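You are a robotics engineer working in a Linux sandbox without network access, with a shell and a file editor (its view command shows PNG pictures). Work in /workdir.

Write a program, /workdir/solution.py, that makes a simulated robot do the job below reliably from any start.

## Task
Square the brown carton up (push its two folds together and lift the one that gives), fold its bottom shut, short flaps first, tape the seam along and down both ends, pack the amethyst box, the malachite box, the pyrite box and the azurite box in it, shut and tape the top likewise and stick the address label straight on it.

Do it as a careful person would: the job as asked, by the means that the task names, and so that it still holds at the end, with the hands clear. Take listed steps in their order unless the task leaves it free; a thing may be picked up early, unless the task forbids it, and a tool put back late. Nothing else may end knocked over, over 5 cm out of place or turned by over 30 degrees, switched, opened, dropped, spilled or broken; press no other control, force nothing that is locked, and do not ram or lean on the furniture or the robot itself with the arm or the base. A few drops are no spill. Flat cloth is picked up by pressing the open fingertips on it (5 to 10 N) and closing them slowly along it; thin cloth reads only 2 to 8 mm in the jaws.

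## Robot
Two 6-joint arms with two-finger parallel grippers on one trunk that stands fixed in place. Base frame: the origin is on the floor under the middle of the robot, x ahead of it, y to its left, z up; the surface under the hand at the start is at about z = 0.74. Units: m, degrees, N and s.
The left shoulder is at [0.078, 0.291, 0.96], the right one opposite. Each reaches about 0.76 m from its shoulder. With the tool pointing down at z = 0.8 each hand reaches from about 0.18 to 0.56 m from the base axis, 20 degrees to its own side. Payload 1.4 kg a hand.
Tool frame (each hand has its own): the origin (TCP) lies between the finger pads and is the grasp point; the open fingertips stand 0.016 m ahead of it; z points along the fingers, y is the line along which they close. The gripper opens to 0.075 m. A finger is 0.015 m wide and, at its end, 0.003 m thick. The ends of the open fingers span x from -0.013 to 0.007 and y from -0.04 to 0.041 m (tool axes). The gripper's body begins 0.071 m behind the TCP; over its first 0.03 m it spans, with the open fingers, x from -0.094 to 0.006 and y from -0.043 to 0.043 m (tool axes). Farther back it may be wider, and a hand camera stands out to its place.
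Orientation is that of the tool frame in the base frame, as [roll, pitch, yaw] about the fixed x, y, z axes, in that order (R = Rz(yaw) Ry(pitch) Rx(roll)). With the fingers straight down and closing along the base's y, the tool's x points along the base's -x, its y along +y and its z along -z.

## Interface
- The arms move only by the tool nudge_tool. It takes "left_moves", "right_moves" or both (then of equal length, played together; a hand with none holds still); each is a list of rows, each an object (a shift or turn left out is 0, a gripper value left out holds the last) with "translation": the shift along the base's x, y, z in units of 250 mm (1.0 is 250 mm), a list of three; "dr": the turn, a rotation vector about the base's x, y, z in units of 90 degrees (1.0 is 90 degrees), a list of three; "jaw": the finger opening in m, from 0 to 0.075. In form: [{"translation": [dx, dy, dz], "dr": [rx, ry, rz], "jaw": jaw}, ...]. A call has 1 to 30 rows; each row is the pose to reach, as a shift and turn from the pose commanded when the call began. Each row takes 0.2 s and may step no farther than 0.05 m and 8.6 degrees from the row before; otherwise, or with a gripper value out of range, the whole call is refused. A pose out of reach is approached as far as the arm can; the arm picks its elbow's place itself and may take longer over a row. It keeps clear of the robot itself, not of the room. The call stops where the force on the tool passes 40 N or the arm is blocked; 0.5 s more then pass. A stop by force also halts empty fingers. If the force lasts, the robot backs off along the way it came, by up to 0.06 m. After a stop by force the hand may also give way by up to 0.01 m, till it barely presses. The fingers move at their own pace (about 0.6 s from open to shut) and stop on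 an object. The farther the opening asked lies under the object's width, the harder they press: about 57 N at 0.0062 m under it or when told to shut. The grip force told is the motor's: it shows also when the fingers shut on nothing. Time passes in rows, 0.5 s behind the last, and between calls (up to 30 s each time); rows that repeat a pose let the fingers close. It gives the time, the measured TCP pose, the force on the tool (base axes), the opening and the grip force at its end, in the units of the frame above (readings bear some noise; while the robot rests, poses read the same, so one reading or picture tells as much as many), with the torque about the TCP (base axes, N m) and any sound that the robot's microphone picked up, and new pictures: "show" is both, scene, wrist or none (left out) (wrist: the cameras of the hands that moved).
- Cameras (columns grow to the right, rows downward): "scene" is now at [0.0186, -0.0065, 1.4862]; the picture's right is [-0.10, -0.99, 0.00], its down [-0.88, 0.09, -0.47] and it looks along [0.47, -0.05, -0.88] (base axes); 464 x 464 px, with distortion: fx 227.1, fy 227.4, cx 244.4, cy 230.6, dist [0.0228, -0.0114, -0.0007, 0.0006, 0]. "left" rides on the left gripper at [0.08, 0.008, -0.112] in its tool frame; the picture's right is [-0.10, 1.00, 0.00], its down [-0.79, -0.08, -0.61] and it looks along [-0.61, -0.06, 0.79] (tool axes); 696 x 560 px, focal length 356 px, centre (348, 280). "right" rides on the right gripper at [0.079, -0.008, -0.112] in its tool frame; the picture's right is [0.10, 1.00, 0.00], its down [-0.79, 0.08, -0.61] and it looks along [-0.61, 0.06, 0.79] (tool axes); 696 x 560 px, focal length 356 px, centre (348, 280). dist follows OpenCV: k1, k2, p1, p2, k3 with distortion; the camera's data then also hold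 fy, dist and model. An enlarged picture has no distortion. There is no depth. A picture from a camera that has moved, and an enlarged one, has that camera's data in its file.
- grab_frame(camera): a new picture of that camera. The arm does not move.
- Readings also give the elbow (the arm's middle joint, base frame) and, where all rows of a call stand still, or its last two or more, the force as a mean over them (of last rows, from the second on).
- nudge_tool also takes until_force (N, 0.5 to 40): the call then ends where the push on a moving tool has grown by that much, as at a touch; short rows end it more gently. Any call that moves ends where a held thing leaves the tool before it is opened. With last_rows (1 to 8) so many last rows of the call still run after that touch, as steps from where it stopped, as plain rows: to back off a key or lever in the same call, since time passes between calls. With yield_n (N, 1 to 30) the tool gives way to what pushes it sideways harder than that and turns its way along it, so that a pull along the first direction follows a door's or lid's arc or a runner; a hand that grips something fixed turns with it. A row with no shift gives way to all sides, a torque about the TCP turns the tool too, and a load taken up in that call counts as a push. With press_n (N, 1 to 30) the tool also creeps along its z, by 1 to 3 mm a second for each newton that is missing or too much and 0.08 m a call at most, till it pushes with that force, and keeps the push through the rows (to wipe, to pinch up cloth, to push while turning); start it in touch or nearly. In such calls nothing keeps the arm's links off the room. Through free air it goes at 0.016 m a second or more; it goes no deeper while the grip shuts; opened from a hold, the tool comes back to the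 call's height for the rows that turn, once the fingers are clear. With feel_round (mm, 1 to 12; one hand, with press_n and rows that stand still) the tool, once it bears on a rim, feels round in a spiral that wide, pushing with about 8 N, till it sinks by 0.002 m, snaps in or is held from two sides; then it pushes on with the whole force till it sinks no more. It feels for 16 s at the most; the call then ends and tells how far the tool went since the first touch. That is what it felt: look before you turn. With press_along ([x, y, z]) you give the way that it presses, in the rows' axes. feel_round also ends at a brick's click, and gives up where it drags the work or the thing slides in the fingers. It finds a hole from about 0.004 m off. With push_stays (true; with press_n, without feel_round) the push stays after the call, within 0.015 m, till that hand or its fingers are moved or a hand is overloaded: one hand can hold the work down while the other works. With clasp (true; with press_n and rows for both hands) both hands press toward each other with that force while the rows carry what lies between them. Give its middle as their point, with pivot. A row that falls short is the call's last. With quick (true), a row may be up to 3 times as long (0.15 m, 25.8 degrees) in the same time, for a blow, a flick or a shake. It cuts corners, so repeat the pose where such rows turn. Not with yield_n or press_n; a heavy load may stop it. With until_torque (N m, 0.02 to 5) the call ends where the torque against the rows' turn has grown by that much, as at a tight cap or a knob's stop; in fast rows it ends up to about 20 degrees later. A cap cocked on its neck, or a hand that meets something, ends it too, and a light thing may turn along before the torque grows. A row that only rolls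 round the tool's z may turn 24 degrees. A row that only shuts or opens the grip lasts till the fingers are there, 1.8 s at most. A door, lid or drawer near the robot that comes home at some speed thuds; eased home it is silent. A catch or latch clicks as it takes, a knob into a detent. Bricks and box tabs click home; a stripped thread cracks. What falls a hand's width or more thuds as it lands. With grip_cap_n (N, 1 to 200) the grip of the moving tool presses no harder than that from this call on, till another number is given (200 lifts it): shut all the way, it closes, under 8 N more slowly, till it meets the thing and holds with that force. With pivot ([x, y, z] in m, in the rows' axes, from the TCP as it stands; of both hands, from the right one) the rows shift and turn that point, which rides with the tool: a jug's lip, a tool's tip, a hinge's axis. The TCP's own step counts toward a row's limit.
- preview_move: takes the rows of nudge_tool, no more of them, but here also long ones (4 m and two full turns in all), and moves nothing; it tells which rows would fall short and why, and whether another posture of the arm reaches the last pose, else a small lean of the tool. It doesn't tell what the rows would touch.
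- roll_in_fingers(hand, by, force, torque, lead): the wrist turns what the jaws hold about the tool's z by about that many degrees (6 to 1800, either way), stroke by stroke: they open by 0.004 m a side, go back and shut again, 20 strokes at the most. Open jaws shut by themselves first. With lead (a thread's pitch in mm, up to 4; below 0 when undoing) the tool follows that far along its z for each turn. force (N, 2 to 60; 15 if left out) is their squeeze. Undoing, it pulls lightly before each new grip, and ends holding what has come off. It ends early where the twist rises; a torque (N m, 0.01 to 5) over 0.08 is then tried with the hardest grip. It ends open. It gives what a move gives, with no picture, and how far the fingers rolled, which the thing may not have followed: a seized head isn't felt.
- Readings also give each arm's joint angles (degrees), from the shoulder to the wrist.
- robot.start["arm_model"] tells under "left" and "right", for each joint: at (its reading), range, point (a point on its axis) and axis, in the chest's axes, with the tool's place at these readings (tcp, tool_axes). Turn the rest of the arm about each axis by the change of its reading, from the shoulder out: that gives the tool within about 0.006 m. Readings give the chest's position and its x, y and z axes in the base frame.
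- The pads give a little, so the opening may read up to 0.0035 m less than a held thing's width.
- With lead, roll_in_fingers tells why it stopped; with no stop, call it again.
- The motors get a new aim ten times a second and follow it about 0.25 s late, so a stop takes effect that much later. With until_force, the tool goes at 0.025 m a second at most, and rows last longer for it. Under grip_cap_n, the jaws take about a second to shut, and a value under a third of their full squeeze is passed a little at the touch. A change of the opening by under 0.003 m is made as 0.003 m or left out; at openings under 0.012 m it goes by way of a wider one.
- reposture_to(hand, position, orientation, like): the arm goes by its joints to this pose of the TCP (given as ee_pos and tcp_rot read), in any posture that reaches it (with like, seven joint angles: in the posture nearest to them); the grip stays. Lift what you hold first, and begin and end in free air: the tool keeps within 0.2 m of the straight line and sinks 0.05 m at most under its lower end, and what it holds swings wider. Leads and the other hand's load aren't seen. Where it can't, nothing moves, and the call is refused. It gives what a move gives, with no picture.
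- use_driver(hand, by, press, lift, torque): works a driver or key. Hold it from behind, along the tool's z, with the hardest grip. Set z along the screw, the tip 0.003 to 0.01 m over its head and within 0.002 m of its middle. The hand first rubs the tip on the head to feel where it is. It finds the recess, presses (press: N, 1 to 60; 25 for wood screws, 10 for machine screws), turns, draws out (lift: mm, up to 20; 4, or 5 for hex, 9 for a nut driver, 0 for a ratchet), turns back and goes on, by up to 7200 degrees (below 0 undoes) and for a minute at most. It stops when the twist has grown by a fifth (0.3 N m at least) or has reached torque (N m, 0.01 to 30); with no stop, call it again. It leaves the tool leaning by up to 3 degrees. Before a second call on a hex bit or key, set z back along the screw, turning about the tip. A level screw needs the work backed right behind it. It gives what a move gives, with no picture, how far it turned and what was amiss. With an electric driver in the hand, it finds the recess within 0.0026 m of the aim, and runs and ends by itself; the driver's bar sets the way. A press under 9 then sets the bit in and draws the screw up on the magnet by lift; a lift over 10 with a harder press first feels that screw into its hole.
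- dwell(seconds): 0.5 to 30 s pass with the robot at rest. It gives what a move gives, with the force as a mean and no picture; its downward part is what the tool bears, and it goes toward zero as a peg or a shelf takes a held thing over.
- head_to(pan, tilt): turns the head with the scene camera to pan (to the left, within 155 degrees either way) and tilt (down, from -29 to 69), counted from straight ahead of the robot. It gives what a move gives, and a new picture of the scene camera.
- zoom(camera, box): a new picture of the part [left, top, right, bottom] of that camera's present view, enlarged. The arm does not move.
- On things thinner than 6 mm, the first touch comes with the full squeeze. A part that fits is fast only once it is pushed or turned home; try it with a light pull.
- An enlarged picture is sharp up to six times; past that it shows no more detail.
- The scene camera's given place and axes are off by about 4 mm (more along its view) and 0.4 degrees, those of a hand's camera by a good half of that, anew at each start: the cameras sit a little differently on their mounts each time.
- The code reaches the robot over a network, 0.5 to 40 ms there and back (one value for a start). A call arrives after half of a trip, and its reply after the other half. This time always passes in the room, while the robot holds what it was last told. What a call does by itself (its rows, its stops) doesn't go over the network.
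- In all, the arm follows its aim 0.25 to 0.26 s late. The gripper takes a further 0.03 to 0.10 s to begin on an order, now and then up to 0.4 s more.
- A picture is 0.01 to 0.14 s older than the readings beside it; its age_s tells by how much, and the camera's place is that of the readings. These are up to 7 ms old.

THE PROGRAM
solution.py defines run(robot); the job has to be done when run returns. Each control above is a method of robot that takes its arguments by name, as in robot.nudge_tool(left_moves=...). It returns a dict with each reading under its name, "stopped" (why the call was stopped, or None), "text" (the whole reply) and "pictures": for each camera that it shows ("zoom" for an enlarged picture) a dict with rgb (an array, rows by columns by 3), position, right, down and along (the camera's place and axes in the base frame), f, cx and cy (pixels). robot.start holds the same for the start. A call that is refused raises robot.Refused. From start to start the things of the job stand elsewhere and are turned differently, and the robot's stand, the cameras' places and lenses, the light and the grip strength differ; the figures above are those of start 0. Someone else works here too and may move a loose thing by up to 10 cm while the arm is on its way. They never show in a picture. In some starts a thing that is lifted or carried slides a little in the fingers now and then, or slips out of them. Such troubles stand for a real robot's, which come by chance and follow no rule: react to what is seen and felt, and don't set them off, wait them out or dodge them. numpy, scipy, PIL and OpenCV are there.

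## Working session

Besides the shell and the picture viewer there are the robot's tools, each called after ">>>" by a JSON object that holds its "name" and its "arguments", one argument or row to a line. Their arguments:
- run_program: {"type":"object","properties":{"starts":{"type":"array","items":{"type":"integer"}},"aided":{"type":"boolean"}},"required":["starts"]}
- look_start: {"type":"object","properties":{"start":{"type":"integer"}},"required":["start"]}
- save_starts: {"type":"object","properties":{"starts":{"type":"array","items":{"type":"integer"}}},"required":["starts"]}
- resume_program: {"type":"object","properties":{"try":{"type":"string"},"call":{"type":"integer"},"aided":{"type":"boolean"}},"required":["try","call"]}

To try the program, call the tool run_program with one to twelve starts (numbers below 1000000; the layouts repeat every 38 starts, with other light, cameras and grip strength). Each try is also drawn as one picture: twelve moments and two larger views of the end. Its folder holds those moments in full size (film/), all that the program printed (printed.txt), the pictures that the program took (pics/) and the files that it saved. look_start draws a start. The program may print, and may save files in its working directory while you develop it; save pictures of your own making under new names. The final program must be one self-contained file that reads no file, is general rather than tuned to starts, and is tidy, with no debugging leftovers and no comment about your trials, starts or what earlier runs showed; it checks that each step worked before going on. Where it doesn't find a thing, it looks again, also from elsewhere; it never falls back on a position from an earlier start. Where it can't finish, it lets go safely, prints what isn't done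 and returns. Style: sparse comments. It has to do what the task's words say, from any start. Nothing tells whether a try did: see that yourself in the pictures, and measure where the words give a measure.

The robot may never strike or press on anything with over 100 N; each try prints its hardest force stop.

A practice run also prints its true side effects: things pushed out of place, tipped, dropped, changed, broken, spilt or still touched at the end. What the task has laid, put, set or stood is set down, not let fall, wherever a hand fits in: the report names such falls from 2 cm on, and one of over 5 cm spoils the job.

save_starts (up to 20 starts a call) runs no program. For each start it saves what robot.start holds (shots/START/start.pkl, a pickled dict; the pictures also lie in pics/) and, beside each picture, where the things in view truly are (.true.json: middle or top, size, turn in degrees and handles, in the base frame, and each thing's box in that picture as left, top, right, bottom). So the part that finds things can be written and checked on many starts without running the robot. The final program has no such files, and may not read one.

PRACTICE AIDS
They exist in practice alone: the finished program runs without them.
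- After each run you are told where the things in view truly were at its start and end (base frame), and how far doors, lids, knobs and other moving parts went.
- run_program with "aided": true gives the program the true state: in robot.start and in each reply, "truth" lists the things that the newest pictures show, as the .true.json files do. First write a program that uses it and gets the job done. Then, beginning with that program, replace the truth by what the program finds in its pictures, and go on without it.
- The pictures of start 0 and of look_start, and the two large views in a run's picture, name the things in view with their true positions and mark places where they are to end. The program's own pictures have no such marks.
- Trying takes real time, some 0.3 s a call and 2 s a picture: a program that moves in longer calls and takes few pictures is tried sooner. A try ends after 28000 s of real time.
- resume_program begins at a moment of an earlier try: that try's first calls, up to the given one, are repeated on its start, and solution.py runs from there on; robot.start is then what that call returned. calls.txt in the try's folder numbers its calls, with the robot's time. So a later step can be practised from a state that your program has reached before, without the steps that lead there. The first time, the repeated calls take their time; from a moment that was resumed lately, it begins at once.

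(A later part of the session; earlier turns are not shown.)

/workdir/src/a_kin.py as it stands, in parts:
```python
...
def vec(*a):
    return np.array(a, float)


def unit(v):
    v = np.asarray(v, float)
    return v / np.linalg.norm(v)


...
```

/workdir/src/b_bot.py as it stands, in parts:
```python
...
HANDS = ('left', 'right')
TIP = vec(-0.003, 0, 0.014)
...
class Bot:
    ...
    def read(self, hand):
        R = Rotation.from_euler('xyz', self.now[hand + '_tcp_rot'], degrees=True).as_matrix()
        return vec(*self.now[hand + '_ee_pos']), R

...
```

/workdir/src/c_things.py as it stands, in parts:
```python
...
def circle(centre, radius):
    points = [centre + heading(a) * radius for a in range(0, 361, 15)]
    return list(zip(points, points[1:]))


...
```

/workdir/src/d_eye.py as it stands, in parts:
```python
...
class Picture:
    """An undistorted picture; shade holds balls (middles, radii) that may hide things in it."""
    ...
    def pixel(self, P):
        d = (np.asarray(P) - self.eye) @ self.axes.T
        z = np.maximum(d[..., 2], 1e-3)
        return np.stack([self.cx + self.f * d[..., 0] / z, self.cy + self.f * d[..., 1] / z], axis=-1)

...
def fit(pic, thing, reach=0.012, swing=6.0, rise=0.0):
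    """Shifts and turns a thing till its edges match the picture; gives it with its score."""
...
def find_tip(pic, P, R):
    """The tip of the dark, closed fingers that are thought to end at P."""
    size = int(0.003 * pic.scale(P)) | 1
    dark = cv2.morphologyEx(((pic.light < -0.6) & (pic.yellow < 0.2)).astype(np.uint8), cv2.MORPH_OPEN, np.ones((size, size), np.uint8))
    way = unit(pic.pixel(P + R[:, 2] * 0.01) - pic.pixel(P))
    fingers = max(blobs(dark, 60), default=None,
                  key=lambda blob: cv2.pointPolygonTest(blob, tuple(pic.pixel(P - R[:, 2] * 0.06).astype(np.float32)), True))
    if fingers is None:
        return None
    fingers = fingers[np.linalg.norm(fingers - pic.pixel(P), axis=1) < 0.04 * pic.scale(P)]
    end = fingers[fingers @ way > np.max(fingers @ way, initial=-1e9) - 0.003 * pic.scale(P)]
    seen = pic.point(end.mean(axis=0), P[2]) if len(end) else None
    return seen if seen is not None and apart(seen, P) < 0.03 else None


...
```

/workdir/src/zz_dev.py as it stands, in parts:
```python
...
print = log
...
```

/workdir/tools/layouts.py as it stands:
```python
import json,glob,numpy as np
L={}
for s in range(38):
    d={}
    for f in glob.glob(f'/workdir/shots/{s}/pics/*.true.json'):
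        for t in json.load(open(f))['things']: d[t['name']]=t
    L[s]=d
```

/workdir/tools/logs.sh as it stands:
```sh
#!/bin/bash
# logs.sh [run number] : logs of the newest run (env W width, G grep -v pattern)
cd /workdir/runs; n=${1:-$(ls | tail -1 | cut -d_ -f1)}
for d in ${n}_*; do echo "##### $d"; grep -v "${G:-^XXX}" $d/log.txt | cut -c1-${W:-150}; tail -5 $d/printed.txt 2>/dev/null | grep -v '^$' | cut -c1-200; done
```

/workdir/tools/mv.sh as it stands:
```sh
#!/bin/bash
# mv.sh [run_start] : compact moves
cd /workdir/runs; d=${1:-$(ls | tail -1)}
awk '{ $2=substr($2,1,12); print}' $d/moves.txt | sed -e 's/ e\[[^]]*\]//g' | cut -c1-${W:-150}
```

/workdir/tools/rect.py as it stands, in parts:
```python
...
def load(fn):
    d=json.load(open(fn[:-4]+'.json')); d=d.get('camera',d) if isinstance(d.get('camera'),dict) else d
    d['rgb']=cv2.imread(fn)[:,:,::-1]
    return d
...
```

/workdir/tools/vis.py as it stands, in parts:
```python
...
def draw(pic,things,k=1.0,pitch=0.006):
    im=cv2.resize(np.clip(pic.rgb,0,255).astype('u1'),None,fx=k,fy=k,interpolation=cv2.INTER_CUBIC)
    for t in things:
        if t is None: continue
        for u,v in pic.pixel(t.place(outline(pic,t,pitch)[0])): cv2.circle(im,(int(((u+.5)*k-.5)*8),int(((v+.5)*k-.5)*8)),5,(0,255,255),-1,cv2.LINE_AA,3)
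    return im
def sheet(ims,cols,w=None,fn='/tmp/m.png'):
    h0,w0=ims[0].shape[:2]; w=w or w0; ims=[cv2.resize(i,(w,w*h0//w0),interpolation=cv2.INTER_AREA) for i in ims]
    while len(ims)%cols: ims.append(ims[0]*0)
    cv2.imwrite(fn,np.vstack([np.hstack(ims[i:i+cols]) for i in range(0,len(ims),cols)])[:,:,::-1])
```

>>> {"name": "run_program", "arguments": {
  "starts": [4,1,7,8],
  "aided": true
}}

```text
start 4: the program ran to its end; ended at 191 s after 104 calls; force stops 0; side effects: none; picture: runs/078_start4/film.png
truly, at the start (base frame, m): brown carton middle [0.43, -0.035, 0.742], turned -90.0 degrees; amethyst box middle [0.335, 0.172, 0.757], turned -85.0 degrees; brown carton inside top [0.387, -0.035, 0.813], turned -90.0 degrees; malachite box middle [0.328, 0.37, 0.757], turned -53.0 degrees; pyrite box middle [0.577, 0.111, 0.757], turned 16.0 degrees; azurite box middle [0.462, 0.319, 0.757], turned -9.0 degrees; address label middle [0.56, 0.22, 0.815], turned -90.0 degrees; brown carton left bottom flap middle [0.35, 0.0, 0.748], turned to 0.0 degrees (shut 90.0, open 0.0); brown carton front bottom flap middle [0.346, -0.035, 0.742], turned to 0.0 degrees (shut 90.0, open 0.0); brown carton left wall middle [0.429, 0.0, 0.748], turned to 2.0 degrees (shut 90.0, open 0.0); brown carton back bottom flap middle [0.346, -0.175, 0.751], turned to 0.0 degrees (shut 90.0, open 0.0); brown carton back wall middle [0.43, -0.175, 0.751], turned to 178.0 degrees (shut 90.0, open 0.0); brown carton left top flap middle [0.509, 0.0, 0.748], turned to 0.0 degrees (shut 90.0, open 0.0); brown carton front top flap middle [0.513, -0.035, 0.742], turned to 0.0 degrees (shut 90.0, open 0.0); label feeder middle [0.586, 0.22, 0.777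], turned -90.0 degrees; brown carton back top flap middle [0.513, -0.175, 0.751], turned to 0.0 degrees (shut 90.0, open 0.0)
truly, at the end (base frame, m): brown carton middle [0.308, -0.064, 0.742], turned -90.0 degrees; amethyst box middle [0.335, 0.172, 0.757], turned -85.0 degrees; malachite box middle [0.328, 0.37, 0.757], turned -53.0 degrees; pyrite box middle [0.428, 0.218, 0.757], turned 89.0 degrees; azurite box middle [0.462, 0.319, 0.757], turned -9.0 degrees; address label middle [0.56, 0.22, 0.815], turned -90.0 degrees; brown carton right top flap middle [0.388, -0.175, 0.813], turned to 0.0 degrees (shut 90.0, open 0.0); brown carton left top flap middle [0.388, 0.039, 0.814], turned to 0.0 degrees (shut 90.0, open 0.0); brown carton right wall middle [0.308, -0.175, 0.814], turned to 87.1 degrees (shut 90.0, open 0.0); brown carton left wall middle [0.308, 0.039, 0.814], turned to 87.1 degrees (shut 90.0, open 0.0); brown carton back top flap middle [0.392, -0.071, 0.885], turned to 0.2 degrees (shut 90.0, open 0.0); brown carton back wall middle [0.308, -0.071, 0.885], turned to 92.9 degrees (shut 90.0, open 0.0); brown carton right bottom flap middle [0.228, -0.175, 0.813], turned to 0.0 degrees (shut 90.0, open 0.0); brown carton left bottom flap middle [0.228, 0.039, 0.814], turned to 0.3 degrees (shut 90.0, open 0.0); brown carton back bottom flap middle [0.224, -0.071, 0.885], turned to 0.2 degrees (shut 90.0, open 0.0); brown carton front top flap middle [0.392, -0.064, 0.743], turned to 1.2 degrees (shut 90.0, open 0.0)
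truly, parts that move: brown carton left bottom flap turns from 90 (shut) to 0 (open) degrees: 0 at the start, 0 to 0.3 on the way, 0.3 at the end; brown carton front bottom flap turns from 90 (shut) to 0 (open) degrees: 0 at the start, 0 to 0.2 on the way, 0.2 at the end; brown carton left wall turns from 90 (shut) to 0 (open) degrees: 2 at the start, 2 to 135 on the way, 87.1 at the end; brown carton back bottom flap turns from 90 (shut) to 0 (open) degrees: 0 at the start, 0 to 0.2 on the way, 0.2 at the end; brown carton back wall turns from 90 (shut) to 0 (open) degrees: 178 at the start, 45 to 178 on the way, 92.9 at the end; brown carton left top flap turns from 90 (shut) to 0 (open) degrees: 0 at the start, 0 to 0 on the way, 0 at the end; brown carton front top flap turns from 90 (shut) to 0 (open) degrees: 0 at the start, 0 to 1.2 on the way, 1.2 at the end; brown carton back top flap turns from 90 (shut) to 0 (open) degrees: 0 at the start, 0 to 0.2 on the way, 0.2 at the end

start 1: the program ran to its end; ended at 341 s after 193 calls; force stops 0; side effects: none; picture: runs/078_start1/film.png
truly, at the start (base frame, m): brown carton middle [0.452, -0.073, 0.742], turned -83.0 degrees; amethyst box middle [0.296, 0.078, 0.757], turned -148.0 degrees; brown carton inside top [0.41, -0.078, 0.813], turned -83.0 degrees; malachite box middle [0.474, 0.156, 0.757], turned 132.0 degrees; pyrite box middle [0.358, 0.169, 0.757], turned 94.0 degrees; azurite box middle [0.402, 0.293, 0.757], turned 99.0 degrees; address label middle [0.574, 0.171, 0.815], turned -89.0 degrees; brown carton left bottom flap middle [0.368, -0.048, 0.748], turned to 0.0 degrees (shut 90.0, open 0.0); brown carton front bottom flap middle [0.369, -0.083, 0.742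], turned to 0.0 degrees (shut 90.0, open 0.0); brown carton left wall middle [0.448, -0.038, 0.748], turned to 2.0 degrees (shut 90.0, open 0.0); brown carton back bottom flap middle [0.385, -0.222, 0.751], turned to 0.0 degrees (shut 90.0, open 0.0); brown carton left top flap middle [0.527, -0.029, 0.748], turned to 0.0 degrees (shut 90.0, open 0.0); brown carton back wall middle [0.468, -0.212, 0.751], turned to 178.0 degrees (shut 90.0, open 0.0); brown carton front top flap middle [0.535, -0.063, 0.742], turned to 0.0 degrees (shut 90.0, open 0.0); label feeder middle [0.6, 0.172, 0.777], turned -89.0 degrees; brown carton back top flap middle [0.552, -0.202, 0.751], turned to 0.0 degrees (shut 90.0, open 0.0)
truly, at the end (base frame, m): brown carton middle [0.399, -0.108, 0.742], turned -90.0 degrees; amethyst box middle [0.301, 0.263, 0.757], turned -177.0 degrees; brown carton inside top [0.356, -0.109, 0.813], turned -90.0 degrees; malachite box middle [0.333, 0.356, 0.757], turned -85.0 degrees; pyrite box middle [0.358, 0.169, 0.757], turned 94.0 degrees; azurite box middle [0.403, 0.292, 0.757], turned 99.0 degrees; address label middle [0.574, 0.171, 0.815], turned -89.0 degrees; brown carton right bottom flap middle [0.32, -0.284, 0.744], turned to -0.0 degrees (shut 90.0, open 0.0); brown carton back bottom flap middle [0.316, -0.249, 0.751], turned to 0.0 degrees (shut 90.0, open 0.0); brown carton right wall middle [0.4, -0.283, 0.744], turned to 2.0 degrees (shut 90.0, open 0.0); brown carton back wall middle [0.4, -0.248, 0.751], turned to 178.0 degrees (shut 90.0, open 0.0); brown carton right top flap middle [0.48, -0.283, 0.744], turned to -0.0 degrees (shut 90.0, open 0.0); red tape gun middle [0.521, -0.544, 0.769], turned 2.0 degrees
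truly, parts that move: brown carton left bottom flap turns from 90 (shut) to 0 (open) degrees: 0 at the start, 0 to 0 on the way, 0 at the end; brown carton front bottom flap turns from 90 (shut) to 0 (open) degrees: 0 at the start, 0 to 0 on the way, 0 at the end; brown carton left wall turns from 90 (shut) to 0 (open) degrees: 2 at the start, 2 to 2 on the way, 2 at the end; brown carton back bottom flap turns from 90 (shut) to 0 (open) degrees: 0 at the start, 0 to 0 on the way, 0 at the end; brown carton left top flap turns from 90 (shut) to 0 (open) degrees: 0 at the start, 0 to 0 on the way, 0 at the end; brown carton back wall turns from 90 (shut) to 0 (open) degrees: 178 at the start, 178 to 178 on the way, 178 at the end; brown carton front top flap turns from 90 (shut) to 0 (open) degrees: 0 at the start, 0 to 0 on the way, 0 at the end; brown carton back top flap turns from 90 (shut) to 0 (open) degrees: 0 at the start, 0 to 0 on the way, 0 at the end

start 7: the program ran to its end; ended at 247 s after 162 calls; force stops 0; side effects: none; picture: runs/078_start7/film.png
truly, at the start (base frame, m): amethyst box middle [0.317, 0.057, 0.757], turned 73.0 degrees; brown carton inside top [0.517, -0.192, 0.813], turned 103.0 degrees; malachite box middle [0.416, 0.266, 0.757], turned 102.0 degrees; pyrite box middle [0.625, -0.034, 0.757], turned -27.0 degrees; azurite box middle [0.45, 0.116, 0.757], turned 156.0 degrees; address label middle [0.581, 0.079, 0.815], turned -86.0 degrees; brown carton back top flap middle [0.362, -0.085, 0.751], turned to 0.0 degrees (shut 90.0, open 0.0); brown carton back wall middle [0.444, -0.066, 0.751], turned to 178.0 degrees (shut 90.0, open 0.0); brown carton front top flap middle [0.394, -0.221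, 0.742], turned to 0.0 degrees (shut 90.0, open 0.0); brown carton right wall middle [0.435, -0.031, 0.744], turned to 2.0 degrees (shut 90.0, open 0.0); brown carton left top flap middle [0.406, -0.254, 0.748], turned to 0.0 degrees (shut 90.0, open 0.0); brown carton left wall middle [0.484, -0.236, 0.748], turned to 2.0 degrees (shut 90.0, open 0.0); brown carton back bottom flap middle [0.525, -0.046, 0.751], turned to 0.0 degrees (shut 90.0, open 0.0); brown carton right bottom flap middle [0.513, -0.013, 0.744], turned to -0.0 degrees (shut 90.0, open 0.0); brown carton front bottom flap middle [0.558, -0.182, 0.742], turned to 0.0 degrees (shut 90.0, open 0.0); brown carton left bottom flap middle [0.562, -0.217, 0.748], turned to 0.0 degrees (shut 90.0, open 0.0)
truly, at the end (base frame, m): brown carton middle [0.476, -0.202, 0.742], turned 103.0 degrees; amethyst box middle [0.327, 0.2, 0.757], turned -179.0 degrees; brown carton inside top [0.517, -0.192, 0.813], turned 103.0 degrees; malachite box middle [0.416, 0.266, 0.757], turned 102.0 degrees; pyrite box middle [0.625, -0.034, 0.757], turned -27.0 degrees; azurite box middle [0.45, 0.116, 0.757], turned 156.0 degrees; address label middle [0.581, 0.079, 0.815], turned -86.0 degrees; red tape gun middle [0.479, -0.491, 0.769], turned 34.0 degrees; brown carton left top flap middle [0.406, -0.254, 0.748], turned to 0.0 degrees (shut 90.0, open 0.0); brown carton front top flap middle [0.394, -0.221, 0.742], turned to 0.0 degrees (shut 90.0, open 0.0)
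truly, parts that move: brown carton back top flap turns from 90 (shut) to 0 (open) degrees: 0 at the start, 0 to 0 on the way, 0 at the end; brown carton back wall turns from 90 (shut) to 0 (open) degrees: 178 at the start, 178 to 178 on the way, 178 at the end; brown carton front top flap turns from 90 (shut) to 0 (open) degrees: 0 at the start, 0 to 0 on the way, 0 at the end; brown carton right wall turns from 90 (shut) to 0 (open) degrees: 2 at the start, 2 to 2 on the way, 2 at the end; brown carton left top flap turns from 90 (shut) to 0 (open) degrees: 0 at the start, 0 to 0 on the way, 0 at the end; brown carton left wall turns from 90 (shut) to 0 (open) degrees: 2 at the start, 2 to 2 on the way, 2 at the end; brown carton back bottom flap turns from 90 (shut) to 0 (open) degrees: 0 at the start, 0 to 0 on the way, 0 at the end; brown carton right bottom flap turns from 90 (shut) to 0 (open) degrees: -0 at the start, -0 to -0 on the way, -0 at the end

start 8: the program ran to its end; ended at 221 s after 120 calls; force stops 0; side effects: none; picture: runs/078_start8/film.png
truly, at the start (base frame, m): brown carton middle [0.508, -0.171, 0.742], turned -128.0 degrees; amethyst box middle [0.341, 0.006, 0.757], turned -158.0 degrees; brown carton inside top [0.475, -0.145, 0.813], turned -128.0 degrees; malachite box middle [0.364, 0.126, 0.757], turned 101.0 degrees; pyrite box middle [0.522, 0.074, 0.757], turned -105.0 degrees; azurite box middle [0.489, 0.199, 0.757], turned 14.0 degrees; address label middle [0.65, 0.14, 0.815], turned -98.0 degrees; brown carton back bottom flap middle [0.356, -0.229, 0.751], turned to 0.0 degrees (shut 90.0, open 0.0); brown carton front bottom flap middle [0.442, -0.119, 0.742], turned to 0.0 degrees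 (shut 90.0, open 0.0); brown carton left bottom flap middle [0.467, -0.094, 0.748], turned to 0.0 degrees (shut 90.0, open 0.0); brown carton back wall middle [0.421, -0.281, 0.751], turned to 178.0 degrees (shut 90.0, open 0.0); brown carton left wall middle [0.53, -0.144, 0.748], turned to 2.0 degrees (shut 90.0, open 0.0); brown carton back top flap middle [0.487, -0.333, 0.751], turned to 0.0 degrees (shut 90.0, open 0.0); brown carton front top flap middle [0.574, -0.224, 0.742], turned to 0.0 degrees (shut 90.0, open 0.0); brown carton left top flap middle [0.593, -0.194, 0.748], turned to 0.0 degrees (shut 90.0, open 0.0); label feeder middle [0.676, 0.136, 0.777], turned -98.0 degrees
truly, at the end (base frame, m): brown carton middle [0.379, -0.073, 0.742], turned -90.0 degrees; amethyst box middle [0.365, 0.292, 0.757], turned 180.0 degrees; malachite box middle [0.366, 0.195, 0.757], turned 180.0 degrees; pyrite box middle [0.466, 0.1, 0.757], turned -180.0 degrees; azurite box middle [0.489, 0.199, 0.757], turned 14.0 degrees; address label middle [0.65, 0.14, 0.815], turned -98.0 degrees; brown carton right wall middle [0.379, -0.178, 0.814], turned to 91.5 degrees (shut 90.0, open 0.0); brown carton left wall middle [0.379, 0.036, 0.814], turned to 91.5 degrees (shut 90.0, open 0.0); brown carton left bottom flap middle [0.299, 0.036, 0.814], turned to 0.0 degrees (shut 90.0, open 0.0); brown carton right bottom flap middle [0.299, -0.178, 0.814], turned to -0.0 degrees (shut 90.0, open 0.0); brown carton right top flap middle [0.459, -0.178, 0.814], turned to -0.0 degrees (shut 90.0, open 0.0); brown carton left top flap middle [0.459, 0.035, 0.814], turned to 1.1 degrees (shut 90.0, open 0.0); brown carton back wall middle [0.379, -0.069, 0.885], turned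 to 88.5 degrees (shut 90.0, open 0.0); brown carton back bottom flap middle [0.295, -0.069, 0.885], turned to 0.3 degrees (shut 90.0, open 0.0); brown carton back top flap middle [0.463, -0.07, 0.885], turned to 0.1 degrees (shut 90.0, open 0.0); brown carton front bottom flap middle [0.295, -0.073, 0.743], turned to 1.2 degrees (shut 90.0, open 0.0)
truly, parts that move: brown carton back bottom flap turns from 90 (shut) to 0 (open) degrees: 0 at the start, 0 to 0.3 on the way, 0.3 at the end; brown carton front bottom flap turns from 90 (shut) to 0 (open) degrees: 0 at the start, 0 to 1.2 on the way, 1.2 at the end; brown carton left bottom flap turns from 90 (shut) to 0 (open) degrees: 0 at the start, 0 to 0 on the way, 0 at the end; brown carton back wall turns from 90 (shut) to 0 (open) degrees: 178 at the start, 45 to 178 on the way, 88.5 at the end; brown carton left wall turns from 90 (shut) to 0 (open) degrees: 2 at the start, 2 to 135 on the way, 91.5 at the end; brown carton back top flap turns from 90 (shut) to 0 (open) degrees: 0 at the start, 0 to 0.1 on the way, 0.1 at the end; brown carton front top flap turns from 90 (shut) to 0 (open) degrees: 0 at the start, 0 to 0 on the way, 0 at the end; brown carton left top flap turns from 90 (shut) to 0 (open) degrees: 0 at the start, 0 to 1.1 on the way, 1.1 at the end
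```

```bash
cd /workdir && tools/logs.sh 078
```

```text
##### 078_start1
== 0 survey t=0.0
  cam [5 2] flat [456 -143] 7 False spot [370 -80] edge 0.25 gun [517 -538] 3
== 1 calibrate t=6.0
  offsets [12 -13 0] [9 10 0]
== 2 square_up t=13.9
  TROUBLE there is no room to open the carton
  TROUBLE there is no room to open the carton
  TROUBLE there is no room to open the carton
  TROUBLE there is no room to open the carton
FAILED Trouble('there is no room to open the carton')
C[400 -178 746] y-90 t0 W? B?/?/?/0 T?/?/?/?
##### 078_start4
== 0 survey t=0.0
  cam [3 -4] flat [426 -104] 0 False spot [370 -70] edge 0.29 gun [458 -404] 11
== 1 calibrate t=6.5
  offsets [12 -2 0] [-0 19 0]
== 2 square_up t=18.4
  TROUBLE the carton did not open
  167 see see_carton<square_up<DO [398 -49] y-12 s-3 sc0.53 err  y-102 t0 W? B?/0/?/? T?/?/?/?
== 3 stand_up t=167.1
  173 see see_carton<hover<take_by_ends<tip_ov [398 -49] y-12 s-3 sc0.53 err[-2 -3] C[404 -50 814] y-102 t0 W92 B0/0/0/0 T0/0/?/?
  186 see see_carton<tip_over<stand_up<DO None sc0.18 err C[308 -68 814] y-90 t0 W87 B0/0/?/0 T0/0/?/0
  186 see see_carton<see_carton<tip_over<stand None sc0.18 err C[308 -68 814] y-90 t0 W87 B0/0/?/0 T0/0/?/0
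  TROUBLE the carton is not as expected
FAILED Trouble('the carton is not as expected')
C[308 -68 814] y-90 t0 W87 B0/0/?/0 T0/0/?/0
##### 078_start7
== 0 survey t=0.0
  cam [1 5] flat [458 -144] 13 True spot [350 -140] edge 0.29 gun [479 -500] 35
== 1 calibrate t=5.3
  offsets [9 -5 0] [1 19 0]
== 2 square_up t=14.5
  TROUBLE the pyrite box does not stay put
  TROUBLE the pyrite box does not stay put
  TROUBLE the pyrite box does not stay put
  TROUBLE the pyrite box does not stay put
FAILED Trouble('the pyrite box does not stay put')
 W? B?/?/?/? T0/?/0/?
##### 078_start8
== 0 survey t=0.0
  cam [-7 -3] flat [470 -224] -38 False spot [370 -70] edge 0.27 gun [570 -428] 32
== 1 calibrate t=5.2
  offsets [1 -8 0] [-4 16 0]
== 2 square_up t=14.4
  196 see see_carton<square_up<DO [402 -82] y-8 s-3 sc0.58 err  W? B?/-0/?/? T?/?/?/?
== 3 stand_up t=195.9
  202 see see_carton<hover<take_by_ends<tip_ov [402 -82] y-8 s-3 sc0.58 err[-2 -1] C[396 -84 814] W92 B0/-0/0/0 T1/-0/?/0
  215 see see_carton<tip_over<stand_up<DO None sc0.21 err C[379 -71 814] W92 B0/-0/1/0 T1/-0/?/0
  215 see see_carton<see_carton<tip_over<stand None sc0.23 err C[379 -71 814] W92 B0/-0/1/0 T1/-0/?/0
  TROUBLE the carton is not as expected
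FAILED Trouble('the carton is not as expected')
C[379 -71 814] W92 B0/-0/1/0 T1/-0/?/0
```

```bash
cd /workdir && tools/mv.sh 078_start8 | tail -22; grep -n "tip_over\|take_by" runs/078_start8/moves.txt | cut -c1-200; echo; grep -n "tip_over\|take_by" runs/078_start4/moves.txt | cut -c1-200; echo;  grep "tip_over\|take_by" runs/065_start4/moves.txt | cut -c1-200
```

```text
161 push_open<sq l[407 8 744] w0 r[375 -358 747] w11 C[340 -162 746] W2 B0/?/0/0 T0/?/?/0
162 push_open<sq l[407 6 745] w0 r[380 -356 756] w11 C[342 -162 750] W5 B0/?/0/0 T0/?/?/0
163 push_open<sq l[406 4 745] w0 r[380 -354 761] w11 C[342 -162 752] W7 B0/?/0/0 T0/?/?/0
164 push_open<sq l[407 5 745] w0 r[378 -351 783] w11 C[340 -159 764] W16 B0/?/0/0 T0/?/?/0
165 push_open<sq l[407 7 745] w0 r[381 -339 814] w11 C[342 -153 780] W31 B0/?/0/0 T0/?/?/0
166 push_open<sq l[407 8 745] w0 r[384 -318 844] w12 C[344 -142 795] W47 B0/?/0/0 T0/?/?/0
169 push_open<sq l[408 9 744] w0 r[390 -207 882] w12 C[344 -82 815] W99 B0/?/0/0 T0/?/?/0
170 push_open<sq r[390 -208 880] w12 C[346 -82 814] W100 B0/?/0/0 T1/?/?/0
171 push_open<sq l[414 31 789] w0 C[346 -82 813] W99 B0/?/0/0 T1/?/?/0
175 travel<trave l[140 496 934] w0 C[346 -82 813] W99 B0/?/0/0 T1/?/?/0
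178 push_open<sq r[400 -121 843] w12 C[354 -33 793] W135 B0/?/0/0 T1/?/?/0
193 push_open<sq r[387 -240 930] w12 C[349 -77 814] W92 B0/?/0/0 T1/?/?/0
196 travel<trave l[140 496 934] w0 r[154 -503 931] w12 W? B?/?/?/? T?/?/?/?
201 travel<trave l[395 59 840] w0 r[365 -214 850] w0 C[396 -84 814] W92 B0/-0/0/0 T1/-0/?/0
202 settle<hover l[397 55 838] w0 r[360 -214 852] w0 C[396 -84 814] W92 B0/-0/0/0 T1/-0/?/0
203 take_by_ends l[400 51 810] w0 r[361 -210 823] w0 C[396 -84 814] W92 B0/-0/0/0 T1/-0/?/0
204 settle<take_ l[398 51 807] w0 C[396 -84 814] W92 B0/-0/0/0 T1/-0/?/0
206 take_by_ends l[394 37 804] w0 r[362 -193 820] w0 C[399 -75 813] W98 B0/-0/0/0 T1/-0/?/0
211 tip_over<sta l[366 47 908] w0 r[376 -188 911] w0 C[390 -64 897] W104 B0/-0/0/0 T1/-0/?/0
213 tip_over<sta l[367 47 881] w0 r[376 -188 883] w0 C[390 -64 869] W105 B0/-0/0/0 T1/-0/?/0
214 let_go<tip_o l[363 67 878] w0 r[378 -208 881] w0 C[379 -71 814] W92 B0/-0/1/0 T1/-0/?/0
215 let_go<tip_o l[364 85 905] w0 r[376 -227 909] w0 C[379 -71 814] W92 B0/-0/1/0 T1/-0/?/0
82:201 travel<travel<hover<take_by_en l[395 59 840] e[-4 2 3] w0 r[365 -214 850] e[5 0 -1] w0 C[396 -84 814] W92 B0/-0/0/0 T1/-0/?/0 
83:202 settle<hover<take_by_ends<tip_ l[397 55 838] e[-2 -2 1] w0 r[360 -214 852] e[0 1 1] w0 C[396 -84 814] W92 B0/-0/0/0 T1/-0/?/0 
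84:203 take_by_ends<tip_over<stand_up l[400 51 810] e[2 -1 3] w0 r[361 -210 823] e[-0 -0 2] w0 C[396 -84 814] W92 B0/-0/0/0 T1/-0/?/0 
85:204 settle<take_by_ends<tip_over<s l[398 51 807] e[0 -1 0] w0 C[396 -84 814] W92 B0/-0/0/0 T1/-0/?/0 
86:206 take_by_ends<tip_over<stand_up l[394 37 804] e[2 19 -11] w0 r[362 -193 820] e[-3 -15 -8] w0 C[399 -75 813] W98 B0/-0/0/0 T1/-0/?/0 
87:211 tip_over<stand_up<DO l[366 47 908] e[-0 18 -13] w0 r[376 -188 911] e[-4 -18 -9] w0 C[390 -64 897] W104 B0/-0/0/0 T1/-0/?/0 
88:213 tip_over<stand_up<DO l[367 47 881] e[-0 17 -9] w0 r[376 -188 883] e[-4 -17 -5] w0 C[390 -64 869] W105 B0/-0/0/0 T1/-0/?/0 
89:214 let_go<tip_over<stand_up<DO l[363 67 878] e[-3 -0 -6] w0 r[378 -208 881] e[-2 -1 -3] w0 C[379 -71 814] W92 B0/-0/1/0 T1/-0/?/0 
90:215 let_go<tip_over<stand_up<DO l[364 85 905] e[-1 -2 -8] w0 r[376 -227 909] e[-4 -0 -4] w0 C[379 -71 814] W92 B0/-0/1/0 T1/-0/?/0 

59:172 travel<travel<hover<take_by_en l[403 90 837] e[-2 1 -0] w0 r[348 -180 852] e[2 -2 1] w0 C[404 -50 814] y-102 t0 W92 B0/0/0/0 T0/0/?/? 
60:173 settle<hover<take_by_ends<tip_ r[346 -179 851] e[-1 -1 -0] w0 C[404 -50 814] y-102 t0 W92 B0/0/0/0 T0/0/?/? 
61:174 take_by_ends<tip_over<stand_up l[404 85 809] e[1 0 2] w0 r[348 -172 823] e[-0 1 2] w0 C[404 -50 814] y-102 t0 W92 B0/0/0/0 T0/0/?/? 
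62:176 take_by_ends<tip_over<stand_up l[399 68 807] e[5 17 -6] w0 r[348 -156 819] e[-9 -15 -12] w0 C[406 -43 814] y-103 t0 W93 B0/0/0/0 T0/0/?/? 
63:182 tip_over<stand_up<DO l[368 51 909] e[1 21 -12] w0 r[377 -186 912] e[-3 -16 -8] w0 C[396 -59 886] y-90 t57 W92 B0/0/0/0 T0/0/?/? 
64:183 tip_over<stand_up<DO l[363 50 890] e[-4 21 -0] w0 r[378 -187 887] e[-2 -16 -1] w0 C[392 -60 874] y-89 t60 W89 B0/0/0/0 T0/0/?/? 
65:185 let_go<tip_over<stand_up<DO l[363 67 881] e[-3 -0 -2] w0 r[379 -207 881] e[-1 0 -2] w0 C[306 -68 818] y-90 t3 W87 B0/0/?/0 T0/0/?/0 
66:186 let_go<tip_over<stand_up<DO l[365 86 910] e[-1 -1 -3] w0 r[377 -226 908] e[-3 1 -6] w0 C[308 -68 814] y-90 t0 W87 B0/0/?/0 T0/0/?/0 

62 travel<travel<hover<take_by_en l[385 12 838] e[-1 1 1] w0 r[388 -265 851] e[1 -2 -0] w0 C[414 -126 814] y-90 t0 W92 B-0/0/?/0 T-0/0/?/0 
64 take_by_ends<tip_over<stand_up l[386 8 811] e[1 -1 4] w0 r[389 -257 823] e[2 -2 2] w0 C[414 -126 814] y-90 t0 W92 B-0/0/0/0 T-0/0/?/? 
65 settle<take_by_ends<tip_over<s l[384 9 806] e[-1 0 -1] w0 r[387 -255 819] e[-1 0 -2] w0 C[414 -126 814] y-90 t0 W92 B-0/0/0/0 T-0/0/?/? 
67 take_by_ends<tip_over<stand_up l[383 -14 808] e[-3 15 -11] w0 r[383 -232 819] e[0 -9 -6] w0 C[414 -126 814] y-90 t0 W92 B-0/0/0/0 T-0/0/?/0 
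72 tip_over<stand_up<DO l[363 39 912] e[-3 10 -9] w0 r[378 -179 913] e[-1 -10 -7] w0 C[372 -74 880] y-91 t95 W92 B-0/0/0/0 T-0/0/?/? 
74 tip_over<stand_up<DO l[365 39 886] e[-2 10 -5] w0 r[380 -179 888] e[0 -9 -0] w0 C[374 -74 859] y-91 t90 W92 B-0/0/0/0 T-0/0/?/? 
76 let_go<tip_over<stand_up<DO l[365 66 878] e[-1 -1 -5] w0 r[377 -204 883] e[-3 3 -1] w0 C[374 -74 859] y-91 t90 W92 B-0/0/0/0 T-0/0/?/? 
76 let_go<tip_over<stand_up<DO l[363 88 907] e[-3 1 -6] w0 r[377 -225 909] e[-3 2 -5] w0 C[374 -74 859] y-91 t90 W92 B-0/0/0/0 T-0/0/?/? 
```

View /workdir/runs/078_start8/film.png

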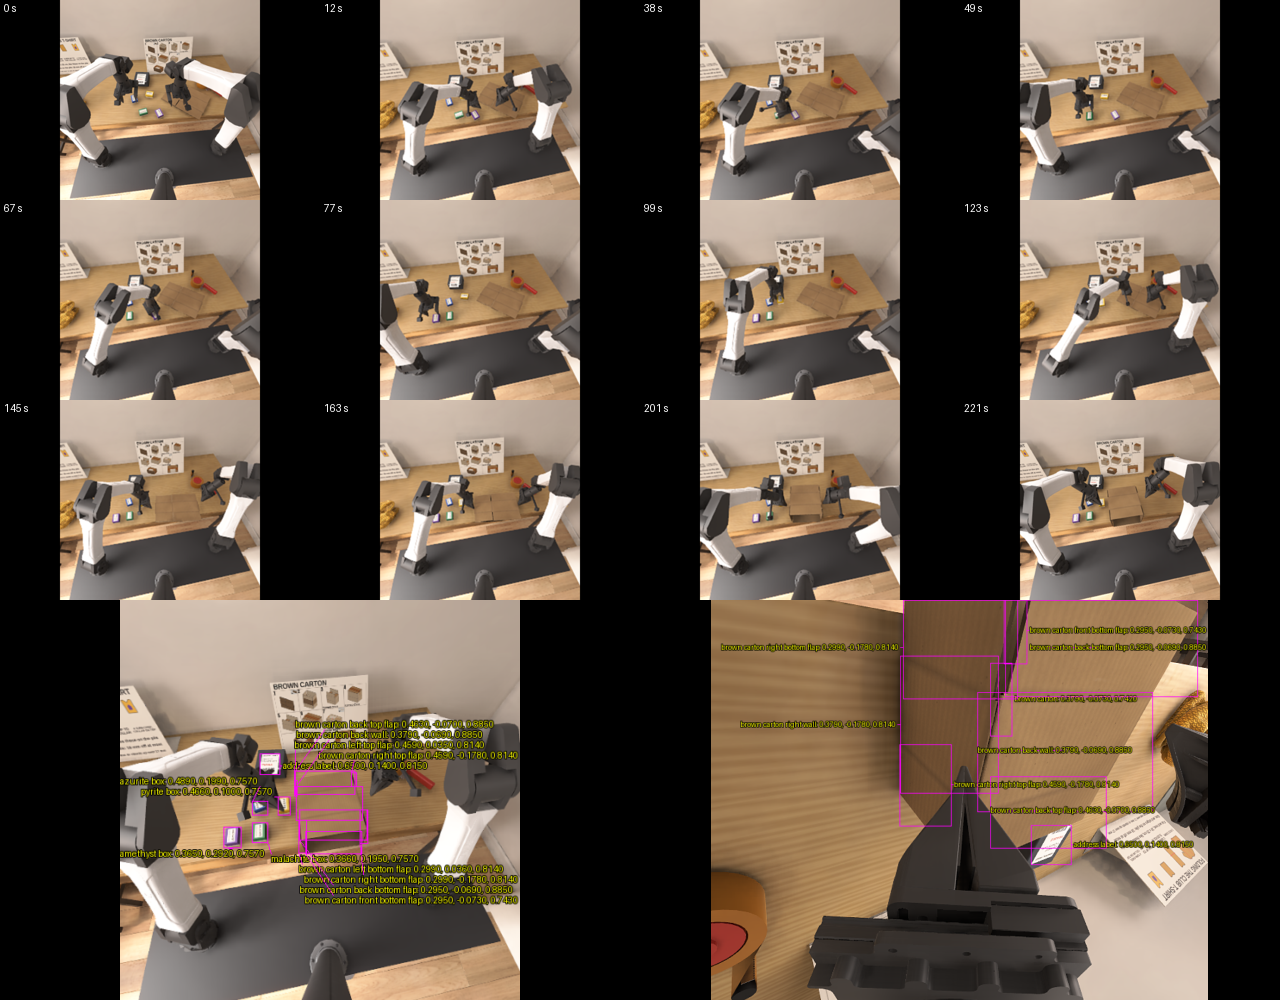

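```bash
cd /workdir && cat tools/vis.py tools/jobs.py && cat > /tmp/a.py <<'E'
exec(open('/workdir/tools/vis.py').read())
import pickle,glob
ims=[]
for r in ('078_start4','078_start8'):
    for f in sorted(glob.glob(f'runs/{r}/looks/*.pkl')):
        d=pickle.load(open(f,'rb'))
        if 'calibrate' not in d['who']: continue
        pic=Picture(d['data'],d['shade']); im=cv2.resize(d['data']['rgb'],None,fx=1.5,fy=1.5)
        for h in HANDS:
            R=Rotation.from_euler('xyz',d['now'][h+'_tcp_rot'],degrees=True).as_matrix(); P=vec(*d['now'][h+'_ee_pos'])+R@TIP
            seen=find_tip(pic,P,R)
            for Q,c in ((P,(0,255,0)),(P-R[:,2]*0.03,(0,255,0)),(P-R[:,2]*0.06,(0,255,0)),(seen,(255,0,0))):
                if Q is not None: cv2.circle(im,tuple((pic.pixel(Q)*1.5).astype(int)),3,c,-1)
            print(r,h,np.round(P*1000),None if seen is None else np.round((P-seen)*1000))
        ims.append(im[150:520])
cv2.imwrite('/tmp/m.png',np.vstack([np.hstack(ims[0:2]),np.hstack(ims[-2:])])[...,::-1])
E
python3 /tmp/a.py
```

```text
import glob,pickle,time,sys,json
exec(''.join(open(f).read() for f in sorted(glob.glob('/workdir/src/[a-x]*.py'))))
np.set_printoptions(precision=4,suppress=True,linewidth=200)
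def draw(pic,things,k=1.0,pitch=0.006):
    im=cv2.resize(np.clip(pic.rgb,0,255).astype('u1'),None,fx=k,fy=k,interpolation=cv2.INTER_CUBIC)
    for t in things:
        if t is None: continue
        for u,v in pic.pixel(t.place(outline(pic,t,pitch)[0])): cv2.circle(im,(int(((u+.5)*k-.5)*8),int(((v+.5)*k-.5)*8)),5,(0,255,255),-1,cv2.LINE_AA,3)
    return im
def sheet(ims,cols,w=None,fn='/tmp/m.png'):
    h0,w0=ims[0].shape[:2]; w=w or w0; ims=[cv2.resize(i,(w,w*h0//w0),interpolation=cv2.INTER_AREA) for i in ims]
    while len(ims)%cols: ims.append(ims[0]*0)
    cv2.imwrite(fn,np.vstack([np.hstack(ims[i:i+cols]) for i in range(0,len(ims),cols)])[:,:,::-1])
# exec after vis.py: mkjob(s) = offline Job of a layout (from the saved starts)
import os
exec(open('/workdir/tools/layouts.py').read())
class FakeRobot:
    def __init__(s,st): s.start=st
GUNS=pickle.load(open('/workdir/tools/guns.pkl','rb')) if os.path.exists('/workdir/tools/guns.pkl') else {}
def mkjob(s):
    st=pickle.load(open(f'/workdir/shots/{s}/start.pkl','rb')); job=Job(FakeRobot(st)); d=L[s]
    job.boxes={n:Box(level(d[n+' box']['centre']),wrap(d[n+' box']['yaw'],180)) for n in BOXES}
    t=d['address label']; job.label=Label(level(t['centre']),t['yaw']+90)
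    w=d['brown carton back wall']; B=vec(*w['pivot']); u=unit(level(vec(*w['centre'])-B))
    turned=bool(u[1]<0); job.carton=Carton(level(B+u*0.175),yaw_of(u*(-1 if turned else 1))-90,'flat',turned)
    if s in GUNS: job.gun=job.gun_home=Gun(*GUNS[s])
    job.table_from = min(c[0] - np.abs(R[0]) @ half for c, half, R in job.blocks(job.label))
    if job.gun: job.spot=work_spot(job)
    return job
078_start4 left [369. -48. 814.] [12. -2.  0.]
078_start4 right [ 370. -150.  814.] None
078_start4 left [401. -10. 815.] [11. -2.  0.]
078_start4 right [ 399. -190.  813.] [-1. 20.  0.]
078_start4 left [350. -30. 812.] [11. -2.  0.]
078_start4 right [ 349. -169.  815.] None
078_start4 left [409. -61. 817.] [14. -1.  0.]
078_start4 right [ 411. -139.  815.] [ 0. 18.  0.]
078_start8 left [368. -49. 814.] [ 0. -9.  0.]
078_start8 right [ 371. -150.  815.] [-5. 17.  0.]
078_start8 left [402. -10. 814.] [ 1. -7.  0.]
078_start8 right [ 402. -189.  816.] [-4. 15.  0.]
```

View /tmp/m.png

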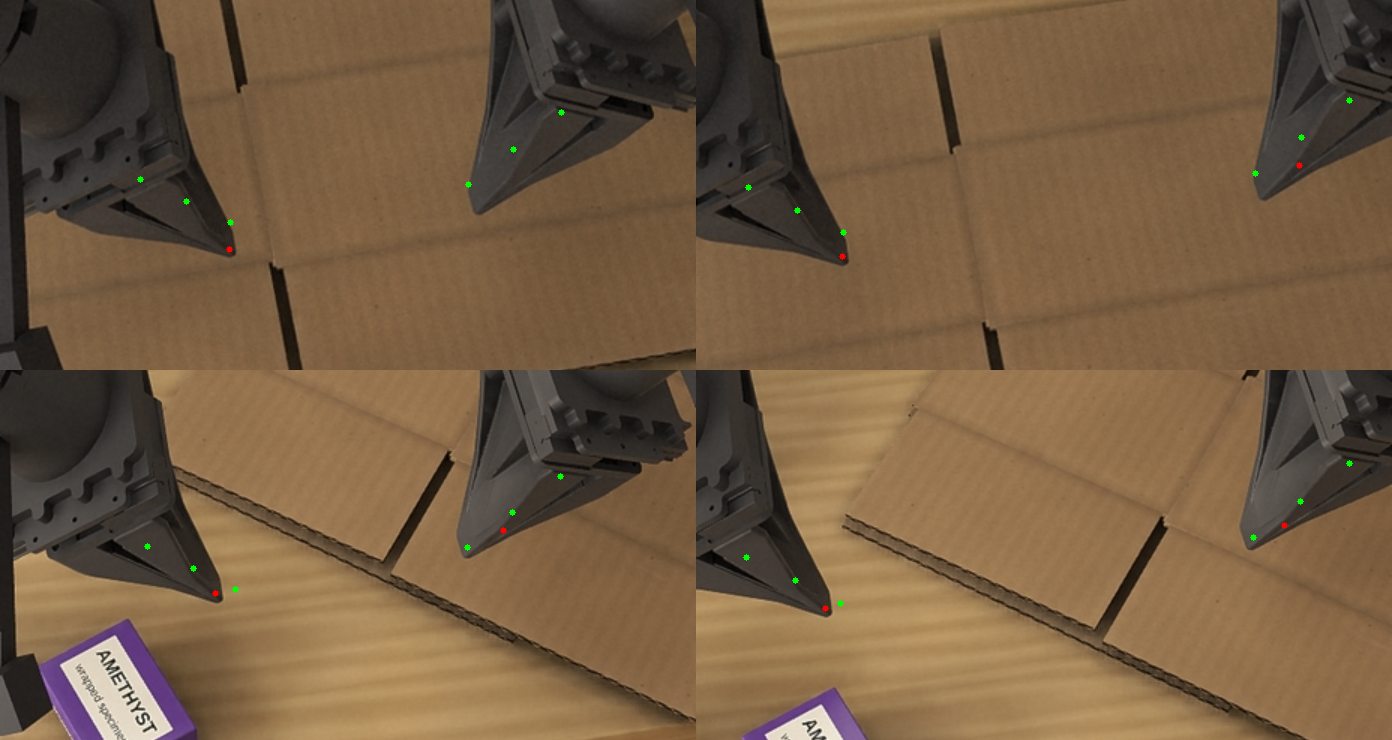

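```bash
cd /workdir && python3 - <<'E'
s=open('src/d_eye.py').read()
old=s[s.index("    dark = cv2.morphologyEx(((pic.light < -0.6)"):s.index("    way = unit(pic.pixel(P + R[:, 2] * 0.01)")]
new="    grey = (pic.light < -0.1) & (np.abs(pic.yellow) < 0.19) & (np.abs(pic.red) < 0.12)\n    dark = cv2.morphologyEx(grey.astype(np.uint8), cv2.MORPH_OPEN, np.ones((size, size), np.uint8))\n"
open('src/d_eye.py','w').write(s.replace(old,new))
E
sed -i "s/for r in ('078_start4','078_start8')/for r in ('078_start1','078_start7','078_start4','078_start8')/" /tmp/a.py; python3 /tmp/a.py; awk '{print $1,$2}' runs/078_start1/moves.txt | cut -c1-34 | uniq -f1 | tr '\n' ';' | cut -c1-2500; cat > /tmp/b.py <<'E'
import pickle,glob,sys
exec(open('/workdir/tools/vis.py').read())
for f in sorted(glob.glob(f'runs/{sys.argv[1]}/looks/*.pkl')):
    d=pickle.load(open(f,'rb')); print(f[-15:-4],d['kind'][0],d['who'][:22],end=' | ')
E
echo; python3 /tmp/b.py 078_start7 | cut -c1-900
```

```text
078_start1 left [370. -58. 816.] [ 10. -16.   0.]
078_start1 right [ 369. -162.  816.] [11. -0.  0.]
078_start1 left [401. -20. 817.] [ 12. -11.   0.]
078_start1 right [ 399. -201.  816.] [12. -3.  0.]
078_start7 left [ 351. -121.  814.] [ 9. -5.  0.]
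078_start7 right [ 350. -221.  815.] [3. 8. 0.]
078_start7 left [380. -81. 812.] [ 7. -4.  0.]
078_start7 right [ 381. -260.  814.] [1. 7. 0.]
078_start4 left [369. -48. 814.] [12. -2.  0.]
078_start4 right [ 370. -150.  814.] [10. -0.  0.]
078_start4 left [401. -10. 815.] [11. -2.  0.]
078_start4 right [ 399. -190.  813.] [ 9. -1.  0.]
078_start4 left [350. -30. 812.] [11. -2.  0.]
078_start4 right [ 349. -169.  815.] [ 9. -0.  0.]
078_start4 left [409. -61. 817.] [14. -1.  0.]
078_start4 right [ 411. -139.  815.] [10. -1.  0.]
078_start8 left [368. -49. 814.] [ 0. -9.  0.]
078_start8 right [ 371. -150.  815.] [-0. -3.  0.]
078_start8 left [402. -10. 814.] [ 1. -7.  0.]
078_start8 right [ 402. -189.  816.] [ 0. -4.  0.]
4 travel<survey<DO;6 travel<travel<park<look_round<;13 travel<travel<calibrate<DO;25 travel<travel<park<clear_boxes;27 travel<travel<park<take_box<mo;31 travel<travel<take_box<move_bo;32 take_box<move_box<clear_boxes<;37 grip<take_box<move_box<clear_b;38 take_box<move_box<clear_boxes<;42 travel<travel<move_box<clear_b;44 move_box<clear_boxes<come_to_f;45 grip<move_box<clear_boxes<come;47 move_box<clear_boxes<come_to_f;49 travel<travel<park<clear_boxes;51 travel<travel<park<take_box<mo;56 travel<travel<take_box<move_bo;57 take_box<move_box<clear_boxes<;58 settle<take_box<move_box<clear;59 take_box<move_box<clear_boxes<;62 grip<take_box<move_box<clear_b;64 take_box<move_box<clear_boxes<;71 travel<travel<move_box<clear_b;74 move_box<clear_boxes<come_to_f;75 grip<move_box<clear_boxes<come;77 move_box<clear_boxes<come_to_f;79 travel<travel<park<look_round<;92 travel<travel<slide_flat<come_;94 slide_flat<come_to_folds<push_;101 travel<travel<come_to_folds<pu;102 settle<come_to_folds<push_open;107 travel<travel<park<look_round<;119 travel<travel<come_to_folds<pu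;119 settle<come_to_folds<push_open;124 travel<travel<park<look_round<;136 travel<travel<come_to_folds<pu;141 travel<travel<park<look_round<;142 DO;143 travel<travel<park<look_round<;155 travel<travel<come_to_folds<pu;160 travel<travel<park<look_round<;172 travel<travel<come_to_folds<pu;177 travel<travel<park<look_round<;189 travel<travel<come_to_folds<pu;194 travel<travel<park<look_round<;205 travel<travel<come_to_folds<pu;210 travel<travel<park<look_round<;212 DO;213 travel<travel<park<look_round<;224 travel<travel<come_to_folds<pu;229 travel<travel<park<look_round<;241 travel<travel<come_to_folds<pu;245 travel<travel<park<look_round<;256 travel<travel<come_to_folds<pu;261 travel<travel<park<look_round<;271 travel<travel<come_to_folds<pu;272 settle<come_to_folds<push_open;277 travel<travel<park<look_round<;279 DO;280 travel<travel<park<look_round<;290 travel<travel<come_to_folds<pu;295 travel<travel<park<look_round<;305 travel<travel<come_to_folds<pu;310 travel<travel<park<look_round<;320 travel<travel<come_to_folds<pu;325 travel<travel<park<look_round<;335 travel<travel<come_to_folds<pu;340 travel<travel<park<look_round<;

00005.3_000 s search<look_round<surv | 00005.3_001 s search<look_round<surv | 00005.3_002 s search<look_round<surv | 00005.3_003 s search<look_round<surv | 00005.3_004 s search<look_round<surv | 00005.3_005 s search<look_round<surv | 00005.3_006 s find<look_round<survey | 00012.9_007 s calibrate<DO | 00014.5_008 s calibrate<DO | 00026.5_009 s free_place<clear_boxes | 00033.6_010 l take_box<move_box<clea | 00055.0_011 s free_place<clear_boxes | 00063.0_012 r take_box<move_box<clea | 00068.6_013 s search<look_round<take | 00068.6_014 s search<look_round<take | 00068.6_015 s search<look_round<take | 00068.6_016 s find<look_round<take_b | 00076.3_017 r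 take_box<move_box<clea | 00081.8_018 s search<look_round<take | 00081.8_019 s search<look_round<take | 00081.8_020 s search<look_round<take | 00081.8_021 s find<look_round<take_b | 00088.8_022 r take_box<move_box<clea | 00094.8_023 s search<lo
```

```bash
cd /workdir && cat > tools/show.py <<'E'
# show.py RUN pattern [indices...] : saved looks with the believed things drawn in
import sys
exec(open('/workdir/tools/vis.py').read())
def thaw(o): return globals()[o[1]](**o[2]) if o else None
def looks(run,pat=''):
    out=[]
    for f in sorted(glob.glob(f'/workdir/runs/{run}/looks/*.pkl')):
        d=pickle.load(open(f,'rb'))
        if pat in d['kind']+' '+d['who']: d['pic']=Picture(d['data'],d['shade']); d['things']={k:thaw(v) for k,v in d['things'].items()}; d['f']=f[-15:-4]; out.append(d)
    return out
if __name__=='__main__' and len(sys.argv)>1:
    ls=looks(sys.argv[1],sys.argv[2]); print(len(ls)); ls=[ls[int(i)] for i in sys.argv[3:]] or ls
    print([(d['f'],d['who'][:14]) for d in ls])
    ims=[cv2.resize(draw(d['pic'],[] if os.environ.get('P') else d['things'].values()),(560,500)) for d in ls] if (os:=__import__('os')) else 0
    sheet(ims,min(3,len(ims)),int(os.environ.get('W',460)))
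E
cat > /tmp/a.py <<'E'
import sys; sys.argv=sys.argv[:1]
exec(open('/workdir/tools/show.py').read())
a=looks('078_start7','right take')[0]; b=looks('078_start1','come_to')
print([ (d['f'],d['who'][:12]) for d in b][:8])
b=[d for d in b if d['who'].startswith(('come','boxes'))][:2]
for d in b: print(d['who'][:10],fit(d['pic'],d['things']['carton'],0.04,10)[1])
sheet([cv2.resize(draw(d['pic'],d['things'].values()),(500,464)) for d in [a]+b],3)
E
python3 /tmp/a.py
```

```text
[('00025.3_009', 'free_place<c'), ('00031.1_010', 'take_box<mov'), ('00049.2_011', 'free_place<c'), ('00055.9_012', 'take_box<mov'), ('00079.0_013', 'search<look_'), ('00079.0_014', 'search<look_'), ('00079.0_015', 'search<look_'), ('00079.0_016', 'find<look_ro')]
come_to_fo 0.5488623040750684
boxes_stay 0.2989777520580728
```

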